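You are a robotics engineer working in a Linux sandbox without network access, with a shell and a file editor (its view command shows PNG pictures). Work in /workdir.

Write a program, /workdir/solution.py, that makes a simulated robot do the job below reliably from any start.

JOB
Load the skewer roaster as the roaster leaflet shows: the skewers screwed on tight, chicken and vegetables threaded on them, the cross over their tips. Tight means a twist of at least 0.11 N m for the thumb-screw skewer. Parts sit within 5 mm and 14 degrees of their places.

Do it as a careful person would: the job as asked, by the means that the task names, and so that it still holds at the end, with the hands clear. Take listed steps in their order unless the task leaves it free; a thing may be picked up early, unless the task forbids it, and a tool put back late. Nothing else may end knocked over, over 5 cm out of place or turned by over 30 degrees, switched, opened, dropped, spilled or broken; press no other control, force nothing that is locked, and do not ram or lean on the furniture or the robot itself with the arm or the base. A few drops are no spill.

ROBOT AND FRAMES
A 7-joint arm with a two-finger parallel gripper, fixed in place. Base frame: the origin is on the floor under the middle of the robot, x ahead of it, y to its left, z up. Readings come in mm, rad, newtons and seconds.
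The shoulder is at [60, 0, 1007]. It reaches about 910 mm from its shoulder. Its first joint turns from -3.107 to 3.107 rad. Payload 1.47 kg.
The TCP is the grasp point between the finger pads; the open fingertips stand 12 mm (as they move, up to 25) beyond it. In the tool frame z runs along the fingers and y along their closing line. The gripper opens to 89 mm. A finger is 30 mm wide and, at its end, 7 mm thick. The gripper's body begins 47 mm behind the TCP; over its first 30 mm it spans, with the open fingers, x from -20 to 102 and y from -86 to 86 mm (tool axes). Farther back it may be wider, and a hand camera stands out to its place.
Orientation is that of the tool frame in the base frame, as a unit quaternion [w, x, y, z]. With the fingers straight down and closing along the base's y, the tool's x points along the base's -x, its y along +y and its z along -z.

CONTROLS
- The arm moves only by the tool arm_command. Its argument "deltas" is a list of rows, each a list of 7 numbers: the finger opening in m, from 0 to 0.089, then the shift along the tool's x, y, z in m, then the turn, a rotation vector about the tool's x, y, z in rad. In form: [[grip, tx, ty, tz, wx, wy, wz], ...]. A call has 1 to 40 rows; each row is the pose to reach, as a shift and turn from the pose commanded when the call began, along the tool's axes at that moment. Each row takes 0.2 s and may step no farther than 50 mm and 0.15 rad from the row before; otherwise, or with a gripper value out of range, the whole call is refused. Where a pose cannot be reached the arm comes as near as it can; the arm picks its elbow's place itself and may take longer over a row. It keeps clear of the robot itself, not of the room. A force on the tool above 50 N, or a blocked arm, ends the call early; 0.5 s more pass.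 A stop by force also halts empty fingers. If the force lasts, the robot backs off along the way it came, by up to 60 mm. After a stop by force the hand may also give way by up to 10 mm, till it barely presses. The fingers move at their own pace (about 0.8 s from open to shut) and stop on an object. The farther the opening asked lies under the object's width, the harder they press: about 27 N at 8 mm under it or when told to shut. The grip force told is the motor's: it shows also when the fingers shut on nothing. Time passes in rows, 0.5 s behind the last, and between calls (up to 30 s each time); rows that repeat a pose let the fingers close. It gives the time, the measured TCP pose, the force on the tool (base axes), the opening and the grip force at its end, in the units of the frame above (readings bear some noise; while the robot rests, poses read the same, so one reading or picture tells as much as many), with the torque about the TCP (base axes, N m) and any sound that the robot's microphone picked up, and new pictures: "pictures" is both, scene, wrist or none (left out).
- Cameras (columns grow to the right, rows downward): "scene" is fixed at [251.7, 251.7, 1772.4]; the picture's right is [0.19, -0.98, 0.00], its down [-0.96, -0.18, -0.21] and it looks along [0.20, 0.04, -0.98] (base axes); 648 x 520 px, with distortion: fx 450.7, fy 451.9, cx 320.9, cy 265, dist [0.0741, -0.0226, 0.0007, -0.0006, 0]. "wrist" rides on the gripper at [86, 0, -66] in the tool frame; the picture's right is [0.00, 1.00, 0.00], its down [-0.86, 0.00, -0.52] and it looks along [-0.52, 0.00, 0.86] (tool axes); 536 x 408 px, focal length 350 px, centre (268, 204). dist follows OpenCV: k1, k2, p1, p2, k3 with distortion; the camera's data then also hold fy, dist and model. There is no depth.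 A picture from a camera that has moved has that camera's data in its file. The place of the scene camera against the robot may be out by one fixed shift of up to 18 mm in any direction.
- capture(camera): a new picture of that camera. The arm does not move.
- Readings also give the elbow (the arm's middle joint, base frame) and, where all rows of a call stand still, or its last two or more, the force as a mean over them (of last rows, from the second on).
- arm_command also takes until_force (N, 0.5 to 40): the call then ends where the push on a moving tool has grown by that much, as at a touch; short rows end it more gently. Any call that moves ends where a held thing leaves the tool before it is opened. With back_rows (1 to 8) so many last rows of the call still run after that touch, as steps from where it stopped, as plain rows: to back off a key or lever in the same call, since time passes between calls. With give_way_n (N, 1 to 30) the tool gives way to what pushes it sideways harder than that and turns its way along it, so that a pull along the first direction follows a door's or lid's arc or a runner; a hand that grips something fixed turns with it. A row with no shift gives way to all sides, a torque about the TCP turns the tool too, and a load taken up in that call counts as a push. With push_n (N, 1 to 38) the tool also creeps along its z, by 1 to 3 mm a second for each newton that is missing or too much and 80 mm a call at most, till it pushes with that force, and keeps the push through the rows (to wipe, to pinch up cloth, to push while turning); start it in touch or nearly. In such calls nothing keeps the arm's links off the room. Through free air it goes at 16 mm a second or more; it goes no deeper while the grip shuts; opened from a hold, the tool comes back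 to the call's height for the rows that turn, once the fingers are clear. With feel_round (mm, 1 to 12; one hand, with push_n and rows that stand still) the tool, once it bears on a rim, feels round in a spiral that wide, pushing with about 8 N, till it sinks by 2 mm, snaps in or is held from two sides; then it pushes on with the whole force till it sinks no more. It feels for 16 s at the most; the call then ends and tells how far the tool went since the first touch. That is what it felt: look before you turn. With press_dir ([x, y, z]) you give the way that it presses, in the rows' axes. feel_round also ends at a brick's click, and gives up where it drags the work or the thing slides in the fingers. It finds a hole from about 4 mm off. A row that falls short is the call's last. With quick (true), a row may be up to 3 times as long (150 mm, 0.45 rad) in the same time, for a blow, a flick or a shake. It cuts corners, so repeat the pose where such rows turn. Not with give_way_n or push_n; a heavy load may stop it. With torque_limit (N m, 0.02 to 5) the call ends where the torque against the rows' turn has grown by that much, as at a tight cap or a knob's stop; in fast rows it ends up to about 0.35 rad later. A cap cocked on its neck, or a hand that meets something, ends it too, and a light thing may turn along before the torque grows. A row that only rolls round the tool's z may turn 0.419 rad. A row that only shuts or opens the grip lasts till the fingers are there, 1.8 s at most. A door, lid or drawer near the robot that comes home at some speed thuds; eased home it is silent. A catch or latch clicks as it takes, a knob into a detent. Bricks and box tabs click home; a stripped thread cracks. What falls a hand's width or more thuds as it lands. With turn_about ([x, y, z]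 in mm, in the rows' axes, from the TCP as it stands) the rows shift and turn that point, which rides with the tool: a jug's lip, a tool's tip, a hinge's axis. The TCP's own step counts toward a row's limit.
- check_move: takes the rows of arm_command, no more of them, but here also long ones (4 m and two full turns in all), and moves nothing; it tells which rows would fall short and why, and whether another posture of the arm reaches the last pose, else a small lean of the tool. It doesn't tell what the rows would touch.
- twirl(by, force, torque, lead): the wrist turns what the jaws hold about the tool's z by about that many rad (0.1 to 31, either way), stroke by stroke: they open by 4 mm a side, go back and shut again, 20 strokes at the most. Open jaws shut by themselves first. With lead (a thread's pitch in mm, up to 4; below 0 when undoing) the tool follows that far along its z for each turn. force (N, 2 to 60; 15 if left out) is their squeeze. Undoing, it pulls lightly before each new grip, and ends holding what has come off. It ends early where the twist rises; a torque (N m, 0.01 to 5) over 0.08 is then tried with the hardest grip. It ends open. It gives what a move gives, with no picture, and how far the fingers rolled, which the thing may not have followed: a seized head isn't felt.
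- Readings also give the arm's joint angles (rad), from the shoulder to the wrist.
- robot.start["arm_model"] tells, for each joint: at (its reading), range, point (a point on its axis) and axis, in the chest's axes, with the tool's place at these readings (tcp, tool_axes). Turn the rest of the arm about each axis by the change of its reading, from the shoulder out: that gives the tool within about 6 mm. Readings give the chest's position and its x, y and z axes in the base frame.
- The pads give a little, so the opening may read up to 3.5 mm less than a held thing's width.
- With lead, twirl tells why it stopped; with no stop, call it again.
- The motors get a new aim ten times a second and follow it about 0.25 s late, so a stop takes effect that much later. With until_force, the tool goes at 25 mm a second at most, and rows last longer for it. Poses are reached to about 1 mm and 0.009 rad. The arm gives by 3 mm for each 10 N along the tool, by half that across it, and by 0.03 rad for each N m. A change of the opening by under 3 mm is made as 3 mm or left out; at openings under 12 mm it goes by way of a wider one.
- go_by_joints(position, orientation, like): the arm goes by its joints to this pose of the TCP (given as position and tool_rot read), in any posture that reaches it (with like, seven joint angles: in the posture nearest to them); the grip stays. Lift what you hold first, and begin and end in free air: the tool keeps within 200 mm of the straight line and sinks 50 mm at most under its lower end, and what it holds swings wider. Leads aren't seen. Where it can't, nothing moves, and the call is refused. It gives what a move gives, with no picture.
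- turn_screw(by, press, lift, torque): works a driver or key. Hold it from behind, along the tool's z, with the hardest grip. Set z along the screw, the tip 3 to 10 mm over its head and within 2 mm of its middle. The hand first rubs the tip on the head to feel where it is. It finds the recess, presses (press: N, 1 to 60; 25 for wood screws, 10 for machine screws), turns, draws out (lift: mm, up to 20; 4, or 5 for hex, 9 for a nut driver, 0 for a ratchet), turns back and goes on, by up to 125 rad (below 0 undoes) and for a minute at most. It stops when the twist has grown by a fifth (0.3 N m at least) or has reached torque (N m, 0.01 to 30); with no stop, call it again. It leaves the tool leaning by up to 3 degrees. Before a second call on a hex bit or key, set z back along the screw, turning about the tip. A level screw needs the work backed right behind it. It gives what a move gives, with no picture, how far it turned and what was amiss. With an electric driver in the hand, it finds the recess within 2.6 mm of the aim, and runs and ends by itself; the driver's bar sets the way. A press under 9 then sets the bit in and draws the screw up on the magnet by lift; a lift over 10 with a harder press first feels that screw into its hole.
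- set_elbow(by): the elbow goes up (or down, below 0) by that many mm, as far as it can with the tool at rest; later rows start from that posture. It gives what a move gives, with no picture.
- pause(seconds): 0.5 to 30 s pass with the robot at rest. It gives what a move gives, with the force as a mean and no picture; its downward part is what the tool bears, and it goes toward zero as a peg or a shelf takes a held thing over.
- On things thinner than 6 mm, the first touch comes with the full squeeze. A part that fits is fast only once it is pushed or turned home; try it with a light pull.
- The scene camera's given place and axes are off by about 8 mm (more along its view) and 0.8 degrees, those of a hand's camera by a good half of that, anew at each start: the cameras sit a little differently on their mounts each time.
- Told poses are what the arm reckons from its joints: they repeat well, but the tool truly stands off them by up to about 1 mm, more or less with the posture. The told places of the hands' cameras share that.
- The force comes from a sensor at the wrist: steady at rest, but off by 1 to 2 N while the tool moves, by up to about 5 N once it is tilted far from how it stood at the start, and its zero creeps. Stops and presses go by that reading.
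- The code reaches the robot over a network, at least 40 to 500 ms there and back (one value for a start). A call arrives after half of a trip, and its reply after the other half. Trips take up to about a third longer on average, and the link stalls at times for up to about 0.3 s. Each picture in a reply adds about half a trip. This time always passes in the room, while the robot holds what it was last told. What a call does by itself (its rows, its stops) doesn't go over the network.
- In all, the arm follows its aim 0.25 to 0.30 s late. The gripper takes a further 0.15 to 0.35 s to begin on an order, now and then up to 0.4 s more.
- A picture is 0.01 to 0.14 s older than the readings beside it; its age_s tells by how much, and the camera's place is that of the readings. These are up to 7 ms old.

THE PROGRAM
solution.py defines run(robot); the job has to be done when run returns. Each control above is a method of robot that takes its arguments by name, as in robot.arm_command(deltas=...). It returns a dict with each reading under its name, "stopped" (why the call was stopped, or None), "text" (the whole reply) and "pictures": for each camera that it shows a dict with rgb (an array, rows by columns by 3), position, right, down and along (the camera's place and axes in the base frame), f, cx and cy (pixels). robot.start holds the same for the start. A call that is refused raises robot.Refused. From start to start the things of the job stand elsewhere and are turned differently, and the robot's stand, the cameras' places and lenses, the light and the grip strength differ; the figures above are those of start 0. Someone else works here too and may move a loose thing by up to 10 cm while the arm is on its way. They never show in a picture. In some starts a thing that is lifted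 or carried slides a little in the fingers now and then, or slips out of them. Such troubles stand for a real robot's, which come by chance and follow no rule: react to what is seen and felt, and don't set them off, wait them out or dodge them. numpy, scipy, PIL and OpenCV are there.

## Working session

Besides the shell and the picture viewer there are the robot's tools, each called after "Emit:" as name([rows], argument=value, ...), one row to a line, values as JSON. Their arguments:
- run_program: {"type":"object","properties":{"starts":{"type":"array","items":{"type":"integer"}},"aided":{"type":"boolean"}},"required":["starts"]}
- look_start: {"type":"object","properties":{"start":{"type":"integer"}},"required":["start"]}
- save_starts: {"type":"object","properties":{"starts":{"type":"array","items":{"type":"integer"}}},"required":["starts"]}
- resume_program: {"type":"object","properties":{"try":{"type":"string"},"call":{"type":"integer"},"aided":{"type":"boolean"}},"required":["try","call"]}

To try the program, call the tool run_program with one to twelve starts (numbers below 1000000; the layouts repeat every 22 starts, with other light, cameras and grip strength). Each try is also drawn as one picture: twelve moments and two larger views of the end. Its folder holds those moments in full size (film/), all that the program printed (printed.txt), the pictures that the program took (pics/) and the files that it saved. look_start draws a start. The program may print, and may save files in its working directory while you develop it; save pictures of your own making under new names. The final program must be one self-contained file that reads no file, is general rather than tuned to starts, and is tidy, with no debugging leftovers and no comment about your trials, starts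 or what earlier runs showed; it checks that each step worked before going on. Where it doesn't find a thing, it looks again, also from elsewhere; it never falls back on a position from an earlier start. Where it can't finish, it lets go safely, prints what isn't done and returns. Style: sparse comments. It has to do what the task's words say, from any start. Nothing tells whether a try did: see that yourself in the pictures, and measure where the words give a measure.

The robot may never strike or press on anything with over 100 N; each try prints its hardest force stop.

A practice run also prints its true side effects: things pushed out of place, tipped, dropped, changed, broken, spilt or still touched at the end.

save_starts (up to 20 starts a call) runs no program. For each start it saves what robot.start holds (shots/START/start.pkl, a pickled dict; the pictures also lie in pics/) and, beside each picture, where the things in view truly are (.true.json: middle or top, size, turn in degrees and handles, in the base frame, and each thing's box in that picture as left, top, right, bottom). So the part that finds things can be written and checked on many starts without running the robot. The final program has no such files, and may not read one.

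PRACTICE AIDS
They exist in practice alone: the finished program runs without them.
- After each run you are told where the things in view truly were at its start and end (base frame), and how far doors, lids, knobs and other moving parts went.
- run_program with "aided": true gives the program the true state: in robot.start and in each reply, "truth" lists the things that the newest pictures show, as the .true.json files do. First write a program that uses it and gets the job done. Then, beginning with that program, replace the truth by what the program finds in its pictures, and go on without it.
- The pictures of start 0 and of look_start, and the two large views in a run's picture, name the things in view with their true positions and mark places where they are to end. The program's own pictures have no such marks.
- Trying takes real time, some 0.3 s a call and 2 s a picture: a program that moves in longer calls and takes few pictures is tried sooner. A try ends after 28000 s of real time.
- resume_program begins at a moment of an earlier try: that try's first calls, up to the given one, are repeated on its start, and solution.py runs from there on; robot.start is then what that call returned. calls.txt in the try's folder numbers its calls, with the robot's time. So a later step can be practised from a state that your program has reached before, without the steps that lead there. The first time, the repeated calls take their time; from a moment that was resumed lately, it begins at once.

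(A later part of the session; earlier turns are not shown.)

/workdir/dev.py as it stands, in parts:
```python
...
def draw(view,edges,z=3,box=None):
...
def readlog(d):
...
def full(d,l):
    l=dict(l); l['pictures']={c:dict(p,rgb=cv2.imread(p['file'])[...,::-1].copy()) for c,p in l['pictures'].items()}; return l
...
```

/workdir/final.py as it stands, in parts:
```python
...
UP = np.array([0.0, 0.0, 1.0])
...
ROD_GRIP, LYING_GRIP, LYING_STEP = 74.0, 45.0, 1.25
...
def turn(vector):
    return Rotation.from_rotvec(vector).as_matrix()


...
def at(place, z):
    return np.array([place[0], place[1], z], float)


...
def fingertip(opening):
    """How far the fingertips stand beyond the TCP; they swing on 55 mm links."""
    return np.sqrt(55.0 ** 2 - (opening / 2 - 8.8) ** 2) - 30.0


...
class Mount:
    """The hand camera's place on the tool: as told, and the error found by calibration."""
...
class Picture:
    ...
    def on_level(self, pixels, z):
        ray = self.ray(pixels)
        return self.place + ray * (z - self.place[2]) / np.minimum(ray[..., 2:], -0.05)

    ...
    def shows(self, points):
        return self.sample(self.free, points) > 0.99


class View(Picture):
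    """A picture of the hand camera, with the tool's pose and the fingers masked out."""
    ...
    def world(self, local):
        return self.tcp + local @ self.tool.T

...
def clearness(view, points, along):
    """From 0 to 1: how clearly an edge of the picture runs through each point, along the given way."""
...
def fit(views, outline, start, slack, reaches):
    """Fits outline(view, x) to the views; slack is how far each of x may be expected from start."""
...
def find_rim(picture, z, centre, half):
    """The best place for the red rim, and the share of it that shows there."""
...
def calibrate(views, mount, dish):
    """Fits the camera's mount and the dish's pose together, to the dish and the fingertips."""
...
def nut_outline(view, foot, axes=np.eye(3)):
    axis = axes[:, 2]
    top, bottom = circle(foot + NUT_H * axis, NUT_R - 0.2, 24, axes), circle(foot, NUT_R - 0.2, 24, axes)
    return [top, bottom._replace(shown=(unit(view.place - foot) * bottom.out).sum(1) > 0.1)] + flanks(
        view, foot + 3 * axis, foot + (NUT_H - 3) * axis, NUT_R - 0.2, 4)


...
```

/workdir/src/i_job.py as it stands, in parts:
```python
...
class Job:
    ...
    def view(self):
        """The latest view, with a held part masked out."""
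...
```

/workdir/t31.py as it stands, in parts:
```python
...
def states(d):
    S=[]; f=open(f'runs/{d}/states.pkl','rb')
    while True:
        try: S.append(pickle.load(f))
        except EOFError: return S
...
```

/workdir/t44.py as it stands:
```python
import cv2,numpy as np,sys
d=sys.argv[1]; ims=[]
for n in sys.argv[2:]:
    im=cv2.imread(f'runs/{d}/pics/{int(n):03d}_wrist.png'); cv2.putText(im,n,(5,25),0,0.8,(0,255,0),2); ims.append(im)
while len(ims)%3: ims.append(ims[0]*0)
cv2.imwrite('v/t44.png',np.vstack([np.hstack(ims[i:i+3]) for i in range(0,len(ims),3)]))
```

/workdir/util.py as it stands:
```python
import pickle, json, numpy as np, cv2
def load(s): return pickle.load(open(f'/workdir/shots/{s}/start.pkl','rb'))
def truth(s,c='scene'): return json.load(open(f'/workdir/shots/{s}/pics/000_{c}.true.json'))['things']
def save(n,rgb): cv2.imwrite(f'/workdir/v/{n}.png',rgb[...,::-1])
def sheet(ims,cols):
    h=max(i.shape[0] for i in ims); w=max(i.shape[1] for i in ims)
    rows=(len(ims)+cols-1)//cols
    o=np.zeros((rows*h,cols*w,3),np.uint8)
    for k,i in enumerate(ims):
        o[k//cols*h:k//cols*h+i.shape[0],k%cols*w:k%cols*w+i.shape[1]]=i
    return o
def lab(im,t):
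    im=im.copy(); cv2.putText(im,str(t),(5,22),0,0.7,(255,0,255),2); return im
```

View /workdir/runs/033_start113/film.png

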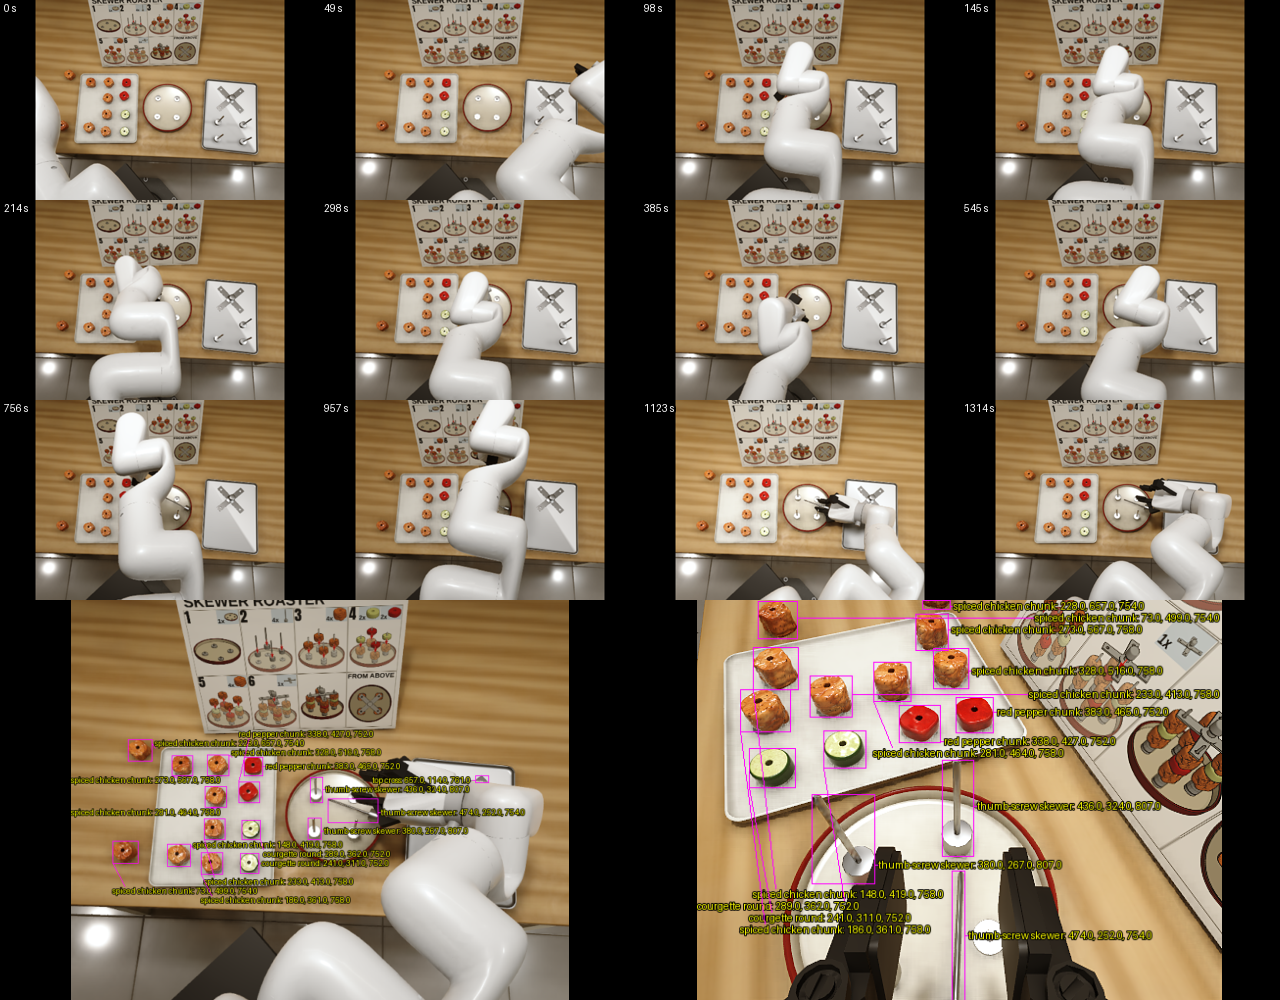

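```bash
cd /workdir; python t44.py 033_start113 266 269 272 280 284 287 290 297 298; for n in 266 269 272 280 284 287 290 297 298; do echo -n "$n "; cat runs/033_start113/pics/${n}_wrist.json | cut -c1-150; echo; done
```

```text
266 {"position": [647.2, -37.7, 953.0], "right": [-0.0018, -1.0, -0.0015], "down": [-0.8568, 0.0008, 0.5157], "along": [-0.5157, 0.0022, -0.8568], "f": 34

269 {"position": [647.1, -37.6, 908.2], "right": [-0.0014, -1.0, -0.001], "down": [-0.8568, 0.0006, 0.5158], "along": [-0.5158, 0.0016, -0.8568], "f": 349

272 {"position": [407.7, 275.6, 941.7], "right": [0.0888, 0.996, 0.0027], "down": [0.8524, -0.0773, 0.5172], "along": [0.5153, -0.0437, -0.8559], "f": 349

280 {"position": [407.3, 274.8, 948.4], "right": [0.0909, 0.9958, 0.001], "down": [0.8512, -0.0782, 0.5189], "along": [0.5169, -0.0464, -0.8548], "f": 349

284 {"position": [340.1, 275.2, 1127.6], "right": [0.0866, 0.9962, 0.0007], "down": [0.9663, -0.0842, 0.2432], "along": [0.2423, -0.0204, -0.9699], "f": 3

287 {"position": [585.9, 165.6, 1030.0], "right": [-0.552, -0.8339, -0.004], "down": [-0.6687, 0.4399, 0.5994], "along": [-0.4981, 0.3335, -0.8005], "f": 

290 {"position": [626.6, 350.3, 1054.1], "right": [0.5228, -0.8525, -0.0004], "down": [-0.7289, -0.4472, 0.5184], "along": [-0.4421, -0.2707, -0.8551], "f

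297 {"position": [525.7, 359.2, 975.2], "right": [0.9349, -0.3548, -0.0014], "down": [-0.3036, -0.802, 0.5145], "along": [-0.1838, -0.4806, -0.8575], "f":

298 {"position": [477.6, 231.1, 1023.2], "right": [0.9338, -0.3577, -0.0029], "down": [-0.3577, -0.9338, -0.0064], "along": [-0.0005, 0.0069, -1.0], "f": 
```

View /workdir/v/t44.png

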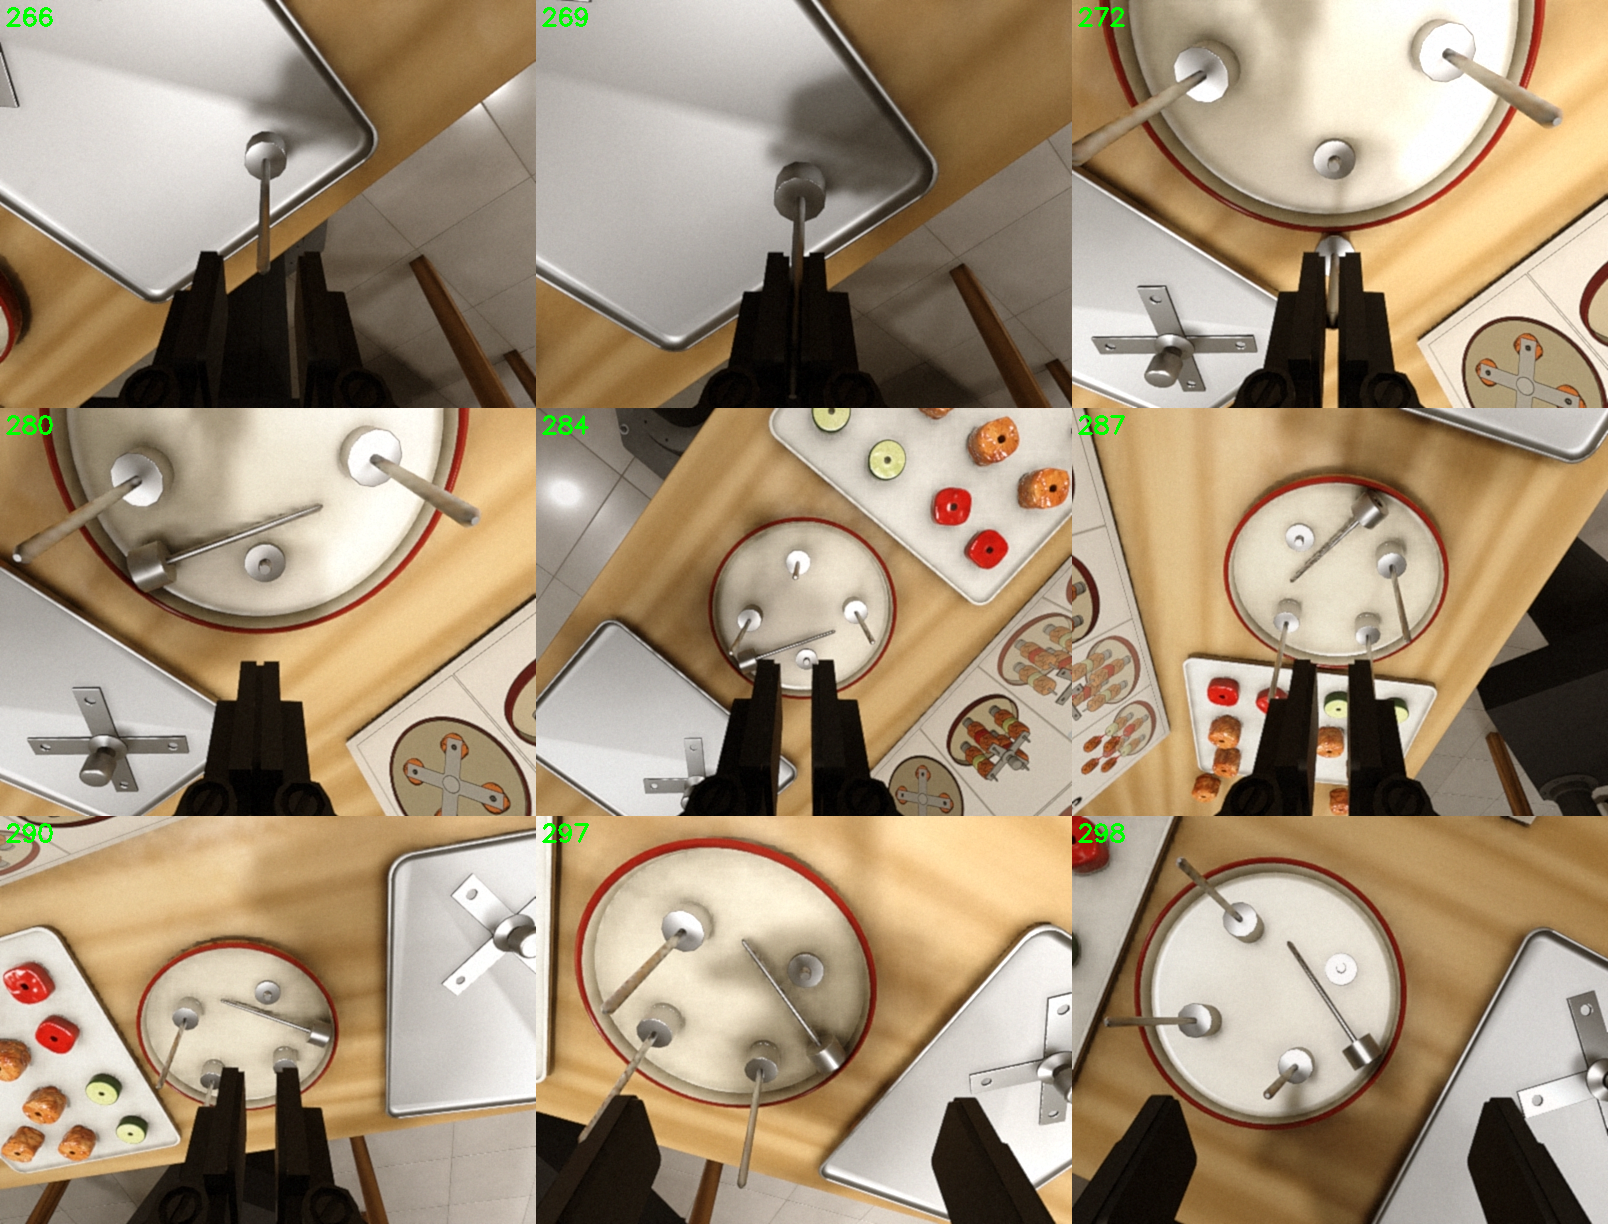

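```bash
cd /workdir; cp final.py bak/solution_033.py; cat > probe.py <<'E'
def run(robot):
    s = robot.start
    print({k: s[k] for k in ("position", "tool_rot", "gripper_width", "force", "stopped") if k in s})
    r = robot.capture(camera="wrist")
    for t in r.get("truth") or []:
        if "skewer" in t["name"]:
            print({k: v for k, v in t.items() if k not in ("box", "name")})
E
cp probe.py solution.py
```

```text
(no output)
```

Emit:
resume_program(try="033_start113", call=230, aided=true)

```text
start 113: the program ran to its end; ended at 638 s after 1 calls; force stops 0; side effects: sk skewer1 is still touched; picture: runs/034_start113/film.png
truly, at the start (base frame, mm): spiced chicken chunk middle [273.0, 567.0, 758.0], turned -43.0 degrees; spiced chicken chunk middle [328.0, 516.0, 758.0], turned -3.0 degrees; red pepper chunk middle [383.0, 465.0, 752.0], turned -43.0 degrees; spiced chicken chunk middle [148.0, 419.0, 758.0], turned -103.0 degrees; spiced chicken chunk middle [281.0, 464.0, 758.0], turned 22.0 degrees; courgette round middle [289.0, 362.0, 752.0], turned -23.0 degrees; spiced chicken chunk middle [228.0, 657.0, 754.0], turned -87.0 degrees; spiced chicken chunk middle [233.0, 413.0, 758.0], turned 47.0 degrees; courgette round middle [241.0, 311.0, 752.0], turned -3.0 degrees; spiced chicken chunk middle [73.0, 499.0, 754.0], turned -101.0 degrees; spiced chicken chunk middle [186.0, 361.0, 758.0], turned 72.0 degrees; red pepper chunk middle [338.0, 427.0, 752.0], turned -6.0 degrees; top cross middle [657.0, 114.0, 761.0], turned -49.0 degrees; thumb-screw skewer middle [494.0, 37.0, 800.0], turned -49.0 degrees; thumb-screw skewer middle [560.0, -38.0, 800.0], turned -49.0 degrees; thumb-screw skewer middle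 [545.0, 82.0, 800.0], turned -49.0 degrees
truly, at the end (base frame, mm): spiced chicken chunk middle [273.0, 567.0, 758.0], turned -43.0 degrees; spiced chicken chunk middle [328.0, 516.0, 758.0], turned -3.0 degrees; red pepper chunk middle [383.0, 465.0, 752.0], turned -43.0 degrees; spiced chicken chunk middle [148.0, 419.0, 758.0], turned -103.0 degrees; spiced chicken chunk middle [281.0, 464.0, 758.0], turned 22.0 degrees; courgette round middle [289.0, 362.0, 752.0], turned -23.0 degrees; spiced chicken chunk middle [228.0, 657.0, 754.0], turned -87.0 degrees; spiced chicken chunk middle [233.0, 413.0, 758.0], turned 47.0 degrees; courgette round middle [241.0, 311.0, 752.0], turned -3.0 degrees; spiced chicken chunk middle [73.0, 499.0, 754.0], turned -101.0 degrees; spiced chicken chunk middle [186.0, 361.0, 758.0], turned 72.0 degrees; red pepper chunk middle [338.0, 427.0, 752.0], turned -6.0 degrees; top cross middle [657.0, 114.0, 761.0], turned -49.0 degrees; thumb-screw skewer middle [380.0, 267.0, 807.0], turned 134.0 degrees; thumb-screw skewer middle [527.0, 265.0, 811.0], turned 127.0 degrees; thumb-screw skewer middle [436.0, 324.0, 807.0], turned 122.0 degrees
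{'position': [493.8, 267.9, 875.5], 'tool_rot': [0.0, 0.044, 0.999, 0.001], 'gripper_width': 4.9, 'force': [-0.2, -0.2, -0.6], 'stopped': None}
{'centre': [380.0, 267.0, 807.0], 'size': [26.0, 26.0, 112.0], 'yaw': 134.0, 'tilt': 0, 'foot_top_z': [751.0, 863.0]}
{'centre': [527.0, 265.0, 811.0], 'size': [26.0, 26.0, 112.0], 'yaw': 127.0, 'tilt': 26, 'foot_top_z': [753.0, 870.0]}
{'centre': [436.0, 324.0, 807.0], 'size': [26.0, 26.0, 112.0], 'yaw': 122.0, 'tilt': 0, 'foot_top_z': [751.0, 863.0]}
```

Emit:
resume_program(try="033_start113", call=263, aided=true)

```text
start 113: the program ran to its end; ended at 753 s after 1 calls; force stops 0; side effects: none; picture: runs/035_start113/film.png
truly, at the start (base frame, mm): spiced chicken chunk middle [273.0, 567.0, 758.0], turned -43.0 degrees; spiced chicken chunk middle [328.0, 516.0, 758.0], turned -3.0 degrees; red pepper chunk middle [383.0, 465.0, 752.0], turned -43.0 degrees; spiced chicken chunk middle [148.0, 419.0, 758.0], turned -103.0 degrees; spiced chicken chunk middle [281.0, 464.0, 758.0], turned 22.0 degrees; courgette round middle [289.0, 362.0, 752.0], turned -23.0 degrees; spiced chicken chunk middle [228.0, 657.0, 754.0], turned -87.0 degrees; spiced chicken chunk middle [233.0, 413.0, 758.0], turned 47.0 degrees; courgette round middle [241.0, 311.0, 752.0], turned -3.0 degrees; spiced chicken chunk middle [73.0, 499.0, 754.0], turned -101.0 degrees; spiced chicken chunk middle [186.0, 361.0, 758.0], turned 72.0 degrees; red pepper chunk middle [338.0, 427.0, 752.0], turned -6.0 degrees; top cross middle [657.0, 114.0, 761.0], turned -49.0 degrees; thumb-screw skewer middle [494.0, 37.0, 800.0], turned -49.0 degrees; thumb-screw skewer middle [560.0, -38.0, 800.0], turned -49.0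 degrees; thumb-screw skewer middle [545.0, 82.0, 800.0], turned -49.0 degrees
truly, at the end (base frame, mm): spiced chicken chunk middle [273.0, 567.0, 758.0], turned -43.0 degrees; spiced chicken chunk middle [328.0, 516.0, 758.0], turned -3.0 degrees; red pepper chunk middle [383.0, 465.0, 752.0], turned -43.0 degrees; spiced chicken chunk middle [148.0, 419.0, 758.0], turned -103.0 degrees; spiced chicken chunk middle [281.0, 464.0, 758.0], turned 22.0 degrees; courgette round middle [289.0, 362.0, 752.0], turned -23.0 degrees; spiced chicken chunk middle [228.0, 657.0, 754.0], turned -87.0 degrees; spiced chicken chunk middle [233.0, 413.0, 758.0], turned 47.0 degrees; courgette round middle [241.0, 311.0, 752.0], turned -3.0 degrees; spiced chicken chunk middle [73.0, 499.0, 754.0], turned -101.0 degrees; spiced chicken chunk middle [186.0, 361.0, 758.0], turned 72.0 degrees; red pepper chunk middle [338.0, 427.0, 752.0], turned -6.0 degrees; top cross middle [657.0, 114.0, 761.0], turned -49.0 degrees; thumb-screw skewer middle [380.0, 267.0, 807.0], turned 134.0 degrees; thumb-screw skewer middle [478.0, 251.0, 754.0], turned -160.0 degrees; thumb-screw skewer middle [436.0, 324.0, 807.0], turned 122.0 degrees
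{'position': [423.5, 298.3, 1039.1], 'tool_rot': [-0.125, 0.543, 0.826, 0.083], 'gripper_width': 32.8, 'force': [-0.1, 0.1, 0.1], 'stopped': None}
{'centre': [380.0, 267.0, 807.0], 'size': [26.0, 26.0, 112.0], 'yaw': 134.0, 'tilt': 0, 'foot_top_z': [751.0, 863.0]}
{'centre': [478.0, 251.0, 754.0], 'size': [26.0, 26.0, 112.0], 'yaw': -160.0, 'tilt': 96, 'foot_top_z': [731.0, 777.0]}
{'centre': [436.0, 324.0, 807.0], 'size': [26.0, 26.0, 112.0], 'yaw': 122.0, 'tilt': 0, 'foot_top_z': [751.0, 863.0]}
```

```bash
cd /workdir; grep -n "def in_hand" -A16 src/i_job.py; cat runs/02[3-7]*/log.txt | grep "in hand" | head -5; python - <<'E'
import glob,re,collections
C=collections.defaultdict(list)
for f in glob.glob('/workdir/runs/02[3-7]*/log.txt'):
    kind=None
    for t in open(f):
        w=t.split()
        if len(w)>2 and w[1]=='==': kind={'screw_on':'skewer','cap':'cross'}.get(w[2]) or (w[4] if w[2]=='thread' else None)
        if ' in hand ' in t: C[kind,w[3]].append((t.strip()[:110],f.split('/')[-2]))
for k,v in C.items():
    print(k,len(v),v[0][0])
E
```

```text
362:    def in_hand(self, view, sliding=False):
363-        """Measures where the held part is, or only how far it has slid down; returns by how much that is off."""
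364-        thing, grasp, local = self.held
365-        foot, yaw = view.world(local), thing.yaw + self.arm.pose.yaw - grasp.yaw
366-        drops = (0, 7, 14) if sliding else (0,)
367-        fits = [fit_held(view, Thing(thing.kind, foot - drop * UP, yaw), sliding) for drop in drops]
368-        support, now = max(fits, key=lambda each: each[0] - np.linalg.norm(each[1].foot - foot) / 100)
369-        note('in hand', int(sliding), view.local(now.foot) - local, np.array([f[0] for f in fits]), 'grip', self.arm.width, self.arm.squeeze, truth_in_hand(view, thing.kind, now.foot))  # dev
370-        if support < 0.4:
371-            return np.inf
372-        self.held = Held(thing._replace(yaw=thing.yaw + now.yaw - yaw), grasp, view.local(now.foot))
373-        return np.linalg.norm(now.foot - foot)
374-
375-    def carrying(self, foot, yaw):
376-        """The pose that has the held part stand upright at foot, with the tool at this yaw."""
377-        return pose_with(self.held.foot, foot, yaw, self.held.grasp.lean)
378-
25 in hand 0 [-0.37 -0.23 -0.  ] [] 0.857 grip 4.9 26.5 TRUE [-0.92  0.4  -1.25] tilt 0
27 in hand 1 [-0.   -0.01 -0.45] [] 0.71 grip 4.9 25.6 TRUE [-0.18  0.11 -0.3 ] tilt 0
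78 in hand 0 [ 0.02  0.07 -0.  ] [] 0.81 grip 4.9 26.6 TRUE [-0.99 -0.41 -0.43] tilt 0
81 in hand 1 [ 0.02  0.   -0.35] [] 0.758 grip 4.9 26.4 TRUE [ 0.14  0.53 -0.64] tilt 0
128 in hand 0 [-0.44 -0.05  0.01] [] 0.81 grip 4.9 26.8 TRUE [ 0.19  0.45 -1.4 ] tilt 0
('skewer', '0') 256 32 in hand 0 [0.55 0.65 0.  ] [0.94] grip 4.8 19.8 TRUE [ 0.13  0.14 -0.89] tilt 0
('skewer', '1') 167 111 in hand 1 [-0.01  0.    0.32] [0.95 0.95 0.64] grip 4.8 19.7 TRUE [ 0.63  0.11 -1.92] tilt 0
('chicken', '0') 308 361 in hand 0 [-0.21 -0.33 -0.74] [0.95] grip 37.1 4.9 TRUE [ 0.09 -1.45 -0.62] tilt 0
('chicken', '1') 254 364 in hand 1 [-0.    0.    0.02] [0.9  0.1  0.35] grip 37.1 5.3 TRUE [ 0.01 -1.04 -0.41] tilt 0
('pepper', '0') 78 444 in hand 0 [0.02 0.37 0.03] [0.95] grip 36.8 5.7 TRUE [ 0.44 -1.49 -1.03] tilt 0
('pepper', '1') 66 446 in hand 1 [ 0.   -0.   -0.09] [1.   0.   0.15] grip 36.8 5.8 TRUE [ 0.99 -0.87 -1.15] tilt 0
('courgette', '0') 78 459 in hand 0 [-0.11  0.3  -0.33] [0.85] grip 36.5 10.9 TRUE [-0.15 -1.42 -0.28] tilt 0
('courgette', '1') 63 496 in hand 1 [-0.    0.    0.36] [1.   0.05 0.2 ] grip 35.8 9.7 TRUE [-0.08 -0.34 -0.25] tilt 0
('cross', '0') 41 696 in hand 0 [ 0.27 -0.18 -0.69] [0.85] grip 24.3 28.1 TRUE [-0.84 -1.32 -0.45] tilt 0
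('cross', '1') 30 698 in hand 1 [-0.13 -0.   -0.29] [0.88 0.43 0.32] grip 24.3 27.7 TRUE [-0.59 -0.88  0.46] tilt 0
```

```bash
cd /workdir; cp final.py solution.py; python - <<'E'
import glob,re,collections,numpy as np
C=collections.defaultdict(list)
for f in sorted(glob.glob('/workdir/runs/02[3-7]*/log.txt')):
    kind=None
    for t in open(f):
        w=t.split()
        if len(w)>2 and w[1]=='==': kind={'screw_on':'skewer','cap':'cross'}.get(w[2]) or (w[4] if w[2]=='thread' else None)
        if ' in hand ' in t:
            g=re.findall(r'\[(.*?)\]',t); s=[float(x) for x in g[1].split()]
            if s: C[kind,w[3]].append((max(s),float(g[0].split()[2]),t.strip()[:120],f.split('/')[-2]))
for k,v in C.items():
    print(k,len(v),np.quantile([x[0] for x in v],(0,.02,.1,.5)).round(2))
    for x in v:
        if x[0]<.45 or abs(x[1])>4: print('    ',x[3],x[2])
E
cat exp_inj.py; grep -n "def lying_grasp" -A44 src/i_job.py
```

```text
('cross', '0') 41 [-0.01 -0.01  0.    0.83]
     023_start2 437 in hand 0 [ 0.04 -0.22 -0.45] [-4.74 -0.01] 0.91 grip 24.5 28.0 TRUE [-0.43 -0.2  -0.51] tilt 0
     023_start42 514 in hand 0 [ 0.95 -0.78  0.  ] [ 0.05 -0.01] 0.774 grip 24.9 27.5 TRUE [0.42 0.15 0.08] tilt 0
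     023_start42 526 in hand 0 [ 1.51 -0.5  -1.07] [ 0.   -0.01] 0.487 grip 24.9 27.3 TRUE [0.15 0.69 1.19] tilt 3
     023_start42 538 in hand 0 [ 0.68 -0.89 -0.04] [ 0.01 -0.01] 0.765 grip 24.9 27.5 TRUE [ 0.77 -0.14 -0.03] tilt 0
     023_start50 460 in hand 0 [ 0.64 -0.06 -0.79] [-5.26 -0.01] 0.932 grip 24.9 27.8 TRUE [-0.18 -0.01 -0.17] tilt 0
     023_start53 410 in hand 0 [ 0.19 -0.45  0.04] [-4.81 -0.01] 0.842 grip 24.9 28.1 TRUE [-0.34  0.58  0.03] tilt 0
     023_start54 430 in hand 0 [ 0.22  0.15 -0.4 ] [ 0.07 -0.01] 0.919 grip 24.4 28.1 TRUE [ 0.73  1.54 -0.82] tilt 0
     023_start66 452 in hand 0 [ 0.52 -0.5  -0.51] [ 0.08 -0.01] 0.84 grip 25.0 21.0 TRUE [ 0.41 -0.28 -1.54] tilt 0
     023_start67 456 in hand 0 [-0.29  0.45  0.04] [-5.57 -0.01] 0.853 grip 24.4 27.3 TRUE [-0.41  0.25 -0.86] tilt 0
     023_start69 462 in hand 0 [ 0.54  0.03 -0.02] [-4.77 -0.  ] 0.797 grip 24.8 28.4 TRUE [ 0.13  0.09 -0.56] tilt 0
     023_start71 449 in hand 0 [ 0.64 -0.81  0.1 ] [-4.78  0.  ] 0.911 grip 24.8 21.9 TRUE [0.32 1.24 0.21] tilt 0
     023_start72 414 in hand 0 [ 0.91 -0.49 -0.5 ] [-5.26 -0.  ] 0.868 grip 24.8 27.3 TRUE [-0.31 -0.99  0.51] tilt 0
     025_start80 783 in hand 0 [ 1.23 -1.1  -1.75] [0.36] grip 24.8 28.0 TRUE [-1.49  0.39  1.97] tilt 4
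('cross', '1') 30 [-0.01 -0.01 -0.    0.82]
     023_start2 440 in hand 1 [ 0.11 -0.02 -0.25] [-4.73 -0.01] 0.874 grip 24.5 27.9 TRUE [-0.56 -0.17 -0.32] tilt 0
     023_start42 539 in hand 1 [-0.02  0.03 -0.15] [ 0.01 -0.01] 0.809 grip 24.9 28.0 TRUE [ 0.65 -0.23 -0.33] tilt 0
     023_start50 463 in hand 1 [-0.06 -0.13  0.07] [-4.71 -0.  ] 0.909 grip 24.9 27.2 TRUE [-0.41  0.78  0.26] tilt 1
     023_start53 411 in hand 1 [ 0.21  0.01 -0.22] [-4.72 -0.01] 0.883 grip 24.9 27.7 TRUE [-0.67  0.83  0.13] tilt 0
     023_start54 431 in hand 1 [ 0.18  0.05 -0.34] [-0.   -0.01] 0.874 grip 24.4 28.2 TRUE [0.44 0.77 0.26] tilt 0
     023_start66 454 in hand 1 [ 0.22  0.04 -0.41] [-0.   -0.02] 0.832 grip 25.0 20.7 TRUE [ 0.56 -0.09 -0.67] tilt 1
     023_start67 457 in hand 1 [ 0.34  0.05 -0.63] [-5.51  0.  ] 0.853 grip 24.4 28.4 TRUE [-0.48  0.14  0.21] tilt 0
     023_start69 464 in hand 1 [ 0.14 -0.03 -0.35] [-4.72 -0.  ] 0.803 grip 24.8 28.0 TRUE [-0.46  0.61  0.04] tilt 0
     023_start71 450 in hand 1 [ 0.05 -0.06 -0.29] [-4.71 -0.  ] 0.923 grip 24.8 21.6 TRUE [0.18 1.22 0.78] tilt 0
     023_start72 415 in hand 1 [ 0.01 -0.08 -0.29] [-4.71 -0.  ] 0.912 grip 24.8 27.8 TRUE [ 0.37 -0.94  0.54] tilt 0
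     026_start75 462 in hand 1 [ 0.12 -0.26  4.95] [0.77 0.88 0.42] grip 24.8 27.9 TRUE [-0.86  0.67  0.72] tilt 0
('skewer', '0') 200 [0.62 0.69 0.75 0.84]
('skewer', '1') 111 [0.34 0.56 0.68 0.82]
     025_start75 24 in hand 1 [-0.01  0.01 13.29] [0.46 0.81 0.84] grip 4.8 26.6 TRUE [-0.06 -1.18 -0.73] tilt 0
     025_start75 102 in hand 1 [ 0.    0.02 14.84] [0.54 0.7  0.67] grip 4.8 26.1 TRUE [ 0.02 -1.33  0.37] tilt 0
     025_start75 156 in hand 1 [ 0.   -0.02 12.14] [0.53 0.88 0.88] grip 4.8 26.5 TRUE [55.26 56.23 15.04] tilt 0
     025_start75 218 in hand 1 [-0.04  0.05 12.22] [0.42 0.84 0.9 ] grip 4.8 26.5 TRUE [-0.57 -0.95  0.44] tilt 0
     025_start76 109 in hand 1 [0.01 0.   8.51] [0.84 0.82 0.82] grip 4.8 26.2 TRUE [ 0.25  0.42 -1.67] tilt 0
     026_start75 25 in hand 1 [-0.05 -0.02 12.84] [0.55 0.82 0.81] grip 4.8 26.7 TRUE [ 0.07 -1.16 -0.83] tilt 1
     026_start75 99 in hand 1 [ 0.02  0.03 15.  ] [0.46 0.84 0.84] grip 4.8 26.5 TRUE [-0.18 -0.41  0.17] tilt 0
     026_start75 158 in hand 1 [-0.02 -0.02 12.35] [0.46 0.72 0.72] grip 4.8 26.6 TRUE [55.01 56.88 14.77] tilt 0
     026_start75 215 in hand 1 [ 0.02 -0.03 12.35] [0.43 0.78 0.77] grip 4.8 26.7 TRUE [ 0.52 -0.53  0.07] tilt 0
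     026_start76 262 in hand 1 [-0.01  0.01  0.44] [0.34 0.29 0.32] grip 4.8 26.5 TRUE [72.7  32.49 26.49] tilt 0
     027_start84 81 in hand 1 [-0.   -0.01  0.55] [0.35 0.39 0.41] grip 4.8 26.4 TRUE [-11.12   1.16   7.39] tilt 15
     027_start85 283 in hand 1 [ 0.    0.01 -5.18] [0.62 0.56 0.49] grip 4.8 26.3 TRUE [-2.02 -0.09  3.26] tilt 3
('chicken', '0') 222 [0.35 0.47 0.65 0.85]
     026_start76 583 in hand 0 [0.15 0.44 0.41] [0.35] grip 36.9 5.7 TRUE [ 0.54  0.74 -0.88] tilt 0
     027_start79 363 in hand 0 [-0.07 -0.3  -0.29] [0.4] grip 36.8 6.7 TRUE [ 0.71 -0.4  -1.75] tilt 0
     027_start79 402 in hand 0 [0.02 0.23 0.05] [0.35] grip 36.8 5.7 TRUE [ 1.12 -0.52 -1.51] tilt 0
     027_start90 567 in hand 0 [ 0.4  -0.24  1.21] [0.4] grip 36.8 7.0 TRUE [ 1.59 -0.12 -0.89] tilt 0
('chicken', '1') 174 [0.15 0.47 0.65 0.85]
     025_start75 275 in hand 1 [0.01 0.03 5.69] [0.1  0.75 0.  ] grip 36.8 5.3 TRUE [-0.01  0.13  0.07] tilt 0
     025_start75 290 in hand 1 [0.03 0.02 8.06] [0.05 0.75 0.25] grip 36.8 5.4 TRUE [-0.39 -0.03  0.66] tilt 0
     025_start75 304 in hand 1 [ 0.05 -0.03 10.98] [0.15 0.05 0.5 ] grip 36.3 6.5 TRUE [0.29 0.29 0.39] tilt 0
     025_start75 319 in hand 1 [-0.01  0.03 14.66] [0.05 0.2  0.85] grip 36.8 6.1 TRUE [-0.29  0.15  0.4 ] tilt 0
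     025_start75 399 in hand 1 [-0.03 -0.    8.2 ] [0.25 0.95 0.15] grip 36.8 6.2 TRUE [0.44 0.19 0.67] tilt 0
     025_start75 414 in hand 1 [-0.02  0.03  7.74] [0.35 0.8  0.05] grip 36.8 4.6 TRUE [-0.69  0.37  0.87] tilt 0
     025_start75 431 in hand 1 [-0.43  0.    8.19] [0.15 0.85 0.3 ] grip 36.8 4.8 TRUE [-0.11  0.17  0.7 ] tilt 0
     026_start75 271 in hand 1 [0.01 0.03 5.78] [0.15 0.9  0.05] grip 36.8 4.3 TRUE [-0.52  0.58  0.05] tilt 0
     026_start75 286 in hand 1 [0.04 0.01 8.06] [0.2  0.8  0.05] grip 36.8 6.3 TRUE [-0.18 -0.26  0.08] tilt 0
     026_start75 303 in hand 1 [0.01 0.01 0.91] [0.15 0.05 0.15] grip 36.8 5.5 TRUE [-0.5   0.52 10.74] tilt 0
     026_start75 321 in hand 1 [ 0.04 -0.01 14.59] [0.15 0.35 0.8 ] grip 36.8 5.7 TRUE [0.23 0.05 0.45] tilt 0
     026_start75 395 in hand 1 [0.02 0.03 8.31] [0.25 0.95 0.15] grip 36.8 4.9 TRUE [-0.07 -0.03  0.09] tilt 0
     026_start75 412 in hand 1 [0.   0.04 7.77] [0.45 0.6  0.1 ] grip 36.8 5.5 TRUE [0.24 0.18 0.22] tilt 0
     026_start75 427 in hand 1 [-0.39 -0.01  8.25] [0.15 0.75 0.  ] grip 36.8 5.2 TRUE [ 0.05  0.54 -0.34] tilt 0
     026_start76 586 in hand 1 [-0.    0.    0.64] [0.25 0.15 0.2 ] grip 36.9 5.3 TRUE [ 0.62  1.36 -1.08] tilt 0
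('courgette', '0') 58 [0.65 0.7  0.8  0.9 ]
('courgette', '1') 43 [0.55 0.63 0.75 0.95]
     025_start75 333 in hand 1 [0.02 0.   7.2 ] [0.05 0.9  0.  ] grip 36.3 9.5 TRUE [0.05 0.52 0.5 ] tilt 0
     025_start75 366 in hand 1 [-0.03  0.04  7.  ] [0.05 0.8  0.15] grip 34.0 5.1 TRUE [-0.21 -0.24 -0.17] tilt 0
     026_start75 335 in hand 1 [0.02 0.02 7.23] [0.1  0.8  0.05] grip 35.7 8.6 TRUE [-0.37  0.14 -0.1 ] tilt 0
     026_start75 365 in hand 1 [-0.01  0.03  6.86] [0.05 0.8  0.2 ] grip 34.9 5.1 TRUE [-0.05  0.29  0.53] tilt 0
('pepper', '0') 58 [0.5  0.56 0.6  0.75]
('pepper', '1') 46 [0.5  0.55 0.6  0.78]
     025_start75 348 in hand 1 [-0.01  0.05  7.96] [0.2  0.8  0.05] grip 37.2 4.6 TRUE [0.13 0.3  0.98] tilt 0
     025_start75 381 in hand 1 [-0.01  0.02  5.44] [0.   0.85 0.2 ] grip 37.2 4.9 TRUE [ 0.02  0.46 -0.05] tilt 0
     026_start75 350 in hand 1 [0.01 0.03 7.96] [0.2  0.85 0.  ] grip 36.8 5.4 TRUE [-0.04  0.4   0.76] tilt 0
     026_start75 380 in hand 1 [0.03 0.01 6.03] [0.   0.55 0.25] grip 37.2 4.2 TRUE [-1.06  0.4  -0.13] tilt 0
     027_start93 458 in hand 1 [-0.91  0.    4.44] [0.6 0.6 0.1] grip 35.9 3.9 TRUE [-0.22 -0.05 -1.08] tilt 3


import os, re
def run(robot):
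    job = Job(robot); arm = job.arm
    m = re.search(r'start(\d+)', os.getcwd()); start = int(m.group(1)) if m else -1
    note('START', start, os.getcwd())
    rng = np.random.default_rng(start + 1)
    mode = {73: 'onstud', 74: 'onstud', 75: 'slide', 76: 'dish', 77: 'dish'}.get(start, 'drop')
    hover, take, count = job.hover, job.take, [0]
    def hover2(pose_for):
        count[0] += 1; kind = job.held.thing.kind
        if mode == 'slide':
            job.held = job.held._replace(foot=job.held.foot + rng.uniform(5, 15) * UP @ job.held.grasp.axes); note('FAKE slide')
        if mode == 'dish' and count[0] in (1, 3, 7, 12):
            job.dish = job.dish + ([7, -5, 0, 0.0] if count[0] in (3, 12) else [0, 0, 0, 0.11]); note('FAKE dish')
        if mode == 'drop' and kind == 'skewer' and count[0] in (1, 4) or mode == 'drop' and count[0] in (8, 13):
            def go(poses, **o):
                del arm.go
                k = int(rng.integers(4, max(5, min(13, len(poses) - 2))))
                poses = poses[:k + 2]
                arm.follow(poses, [arm.opening] * (k - 3) + [50.0] * (len(poses) - k + 3)); arm.grip(50.0); note('FAKE drop', kind)
                job.held = job.held._replace(); raise Trouble('fake drop')
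            arm.go = go
        r = hover(pose_for)
        if mode == 'onstud' and count[0] in (1, 4):
            if count[0] == 4: arm.move(arm.pose.shifted(-14 * UP), 5)
            arm.grip(14.0); note('FAKE on stud'); raise Trouble('fake drop')
        return r
    job.hover = hover2
    steps = [job.find_everything, job.fit_skewers, job.thread_chicken, job.thread_vegetables, job.thread_chicken, job.fit_cross]
    try:
        for step in steps[:2 if mode == 'onstud' else 6]: step()
        print('done')
    except Trouble as e: print('stopped', e)
487:    def lying_grasp(self, part):
488-        """The grasp across a lying part that lets it swing furthest upright, and the lean after that swing."""
489-        swing, least = (1.65, 1.25) if part.kind == "skewer" else (1.3, 1.05)
490-        points, obstacles = hand_points(APPROACH[part.kind] + 3), self.obstacles()
491-        options = []
492-        for side, skew, off_centre, lean in product((1, -1), (0, -0.2, 0.2), (0, -9, 9), np.linspace(*LEAN_RANGE, 32)):
493-            yaw = part.yaw + (side < 0) * np.pi + skew
494-            pose = pose_with(np.array([off_centre, 0, fingertip(30) - 9]), part.foot, yaw, lean)
495-            pose = pose.shifted(max(self.counter + 6 - (pose.position + points @ pose.axes.T)[:, 2].min(), 0) * UP)
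496-            room = clearance(pose, points, obstacles)
497-            if room > -3 and reachable(pose) and reachable(pose.shifted(50 * UP)):
498-                ease = min(room, 6) / 40 - abs(lean) / 100 - abs(skew) - abs(off_centre) / 45
499-                for way in (side,) if part.kind == "skewer" else (1, -1):
500-                    end = np.clip(lean + way * swing, *LEAN_RANGE)
501-                    if abs(end - lean) > least:
502-                        options.append((ease + abs(end - lean), pose, end))
503-                options.append((ease - abs(lean - 0.3) / 10, pose, lean))
504-        note('lying grasp', len(options), max(options, key=lambda option: option[0], default=None))  # dev
505-        return max(options, key=lambda option: option[0])[1:] if options else None
506-
507-    def lift_lying(self, kind, views, centre, half):
508-        """Lifts a lying part so that setting it down swings it upright, or else at least brings it nearer."""
509-        part = self.find_lying_part(kind, views, centre, half)
510-        plan = part and self.lying_grasp(part)
511-        if not plan:
512-            return
513-        arm, (grasp, lean) = self.arm, plan
514-        arm.opening = APPROACH[kind] + 3
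515-        self.rear_up(grasp)
516-        self.travel(grasp.shifted(45 * UP))
517-        if arm.feel(grasp.shifted(-5 * UP if kind == "skewer" else 0), 3, 4):
518-            arm.move(arm.pose.shifted(1.5 * UP))
519-        self.shut_on(kind)
520-        height = lying_height(kind) if lean == grasp.lean else FOOD_H.get(kind, 2 * LYING_GRIP) / 2
521-        foot = (part.foot - arm.position) @ tool_axes(arm.reading) - height * UP @ attitude(0, lean)
522-        self.held = Held(part._replace(foot=at(part.foot, self.counter + TRAY_FLOOR)), grasp._replace(lean=lean), foot)
523-        note('lying grip', arm.width, arm.squeeze, arm.position - grasp.position)  # dev
524-        self.check_grip()
525-        arm.move(arm.pose.shifted(45 * UP), 10)
526-        self.rear_up(grasp)
527-        self.check_grip()
528-
529-    # Skewers
530-
531-    def nut_pose(self, stud, yaw):
```

```bash
cd /workdir; cat > t47.py <<'E'
from dev import *
from t31 import states
import json,re,sys
def reading(d,n,width):
    j=json.load(open(f'runs/{d}/pics/{n:03d}_wrist.json')); j={k:(np.array(v) if isinstance(v,list) else v) for k,v in j.items()}
    j['rgb']=cv2.imread(f'runs/{d}/pics/{n:03d}_wrist.png')[...,::-1].copy()
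    return {'pictures':{'wrist':j},'gripper_width':width}
def setup113():
    d='033_start113'; r=reading(d,0,88.7); S=pickle.load(open('shots/113/start.pkl','rb'))
    m=Mount(S); B=[View(reading(d,n,88.7),m) for n in (3,6,8,9)]
    c=find_rim(B[0],740,B[0].on_level(B[0].middle,740),130)[0]
    return m,calibrate(B,m,at(c,740))
def fit_swung(view, foot):
    pads = view.world(np.array([0, 0, fingertip(view.opening) - 6]))
    def pose(x):
        axes = turn(-x[1] * view.tool[:, 1])
        return pads + axes @ (foot - x[0] * UP - pads), axes
    def outline(view, x):
        return nut_outline(view, *pose(x))
    def score(x):
        edges = outline(view, x)
        return (sum((clearness(view, edge.points, edge.along) * edge.shown).sum() for edge in edges)
                / (6 + sum((view.shows(edge.points) & edge.shown).sum() for edge in edges)))
    starts = sorted(product(np.arange(-4, 37, 4), np.arange(-0.6, 0.6, 0.012)), key=score)[-4:]
    fits=[fit([view], outline, s, (4, 0.05), (3, 2)) for s in starts]
    best=max(fits,key=lambda f:f.support*f.seen/(f.seen+6))
    return best,pose(best.x)[0],score(best.x),outline(view,best.x)
if __name__=='__main__':
    m,dish=setup113(); print(dish); cases=[('113',View(reading('033_start113',272,4.9),m),'slide~30 swing 26')]
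    for d,n in (('026_start76',262),('027_start84',81),('027_start85',283),('027_start93',None),('027_start79',None),('025_start80',None),('026_start83',None)):
        L=readlog(d); m=Mount(L[0]); vars(m).update(states(d)[-1][4])
        T=[t for t in open(f'runs/{d}/log.txt') if 'in hand 1' in t and 'grip 4.' in t and (n is None or t.startswith(f'{n} '))][:2]
        for t in T: cases.append((d,View(full(d,L[int(t.split()[0])]),m),t.strip()[-45:]))
    ims=[]
    for name,v,t in cases:
        t0=time.time(); f,foot,s,o=fit_swung(v,v.world(np.array([0,0,fingertip(20)+ROD_GRIP])))
        print(name,f.x[0].round(1),np.degrees(f.x[1]).round(1),'support %.2f seen %d score %.2f'%(f.support,f.seen,s),t,'%.1fs'%(time.time()-t0))
        ims.append(draw(v,o,3,(300,400)))
    cv2.imwrite('v/t47.png',np.hstack(ims[:5])[...,::-1])
E
ls shots | tr '\n' ' '
```

```text
0 1 10 11 12 13 14 15 16 17 18 19 2 20 21 22 23 24 25 26 27 28 29 3 30 31 32 33 34 35 36 37 38 39 4 5 6 7 8 9 
```

Emit:
save_starts(starts=[113])

```text
shots/113: start.pkl, pics/000_scene.true.json, pics/000_wrist.true.json
```

```bash
cd /workdir; python t47.py
```

```text
Fit(x=array([437.91, 267.68, 739.51,   0.  ]), support=np.float64(0.9686581782566112), seen=np.int64(1021))
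113 32.1 32.9 support 0.42 seen 12 score 0.59 slide~30 swing 26 1.8s
026_start76 44.6 -0.4 support 0.69 seen 42 score 0.70 grip 4.8 26.5 TRUE [72.7  32.49 26.49] tilt 0 1.8s
027_start84 2.1 16.1 support 0.74 seen 34 score 0.76  4.8 26.4 TRUE [-11.12   1.16   7.39] tilt 15 1.8s
027_start85 3.1 4.1 support 0.90 seen 42 score 0.74 grip 4.8 26.3 TRUE [-2.02 -0.09  3.26] tilt 3 1.9s
027_start93 1.2 0.5 support 0.95 seen 42 score 0.74 grip 4.8 26.1 TRUE [ 0.36  0.9  -0.73] tilt 0 1.9s
027_start93 2.4 1.0 support 0.93 seen 42 score 0.79 grip 4.8 26.0 TRUE [ 0.01  0.27 -1.62] tilt 0 1.8s
027_start79 2.3 0.9 support 0.93 seen 42 score 0.75 grip 4.8 26.3 TRUE [-1.08 -0.28 -1.72] tilt 0 1.8s
027_start79 3.5 1.8 support 0.83 seen 42 score 0.67 grip 4.8 26.8 TRUE [-1.08 -0.54 -1.18] tilt 0 1.8s
025_start80 2.9 1.1 support 0.79 seen 42 score 0.79 grip 4.8 26.8 TRUE [-1.   -0.83  0.11] tilt 0 1.7s
025_start80 0.9 0.7 support 0.86 seen 43 score 0.76 grip 4.8 25.7 TRUE [-0.34 -0.68 -1.69] tilt 0 1.8s
```

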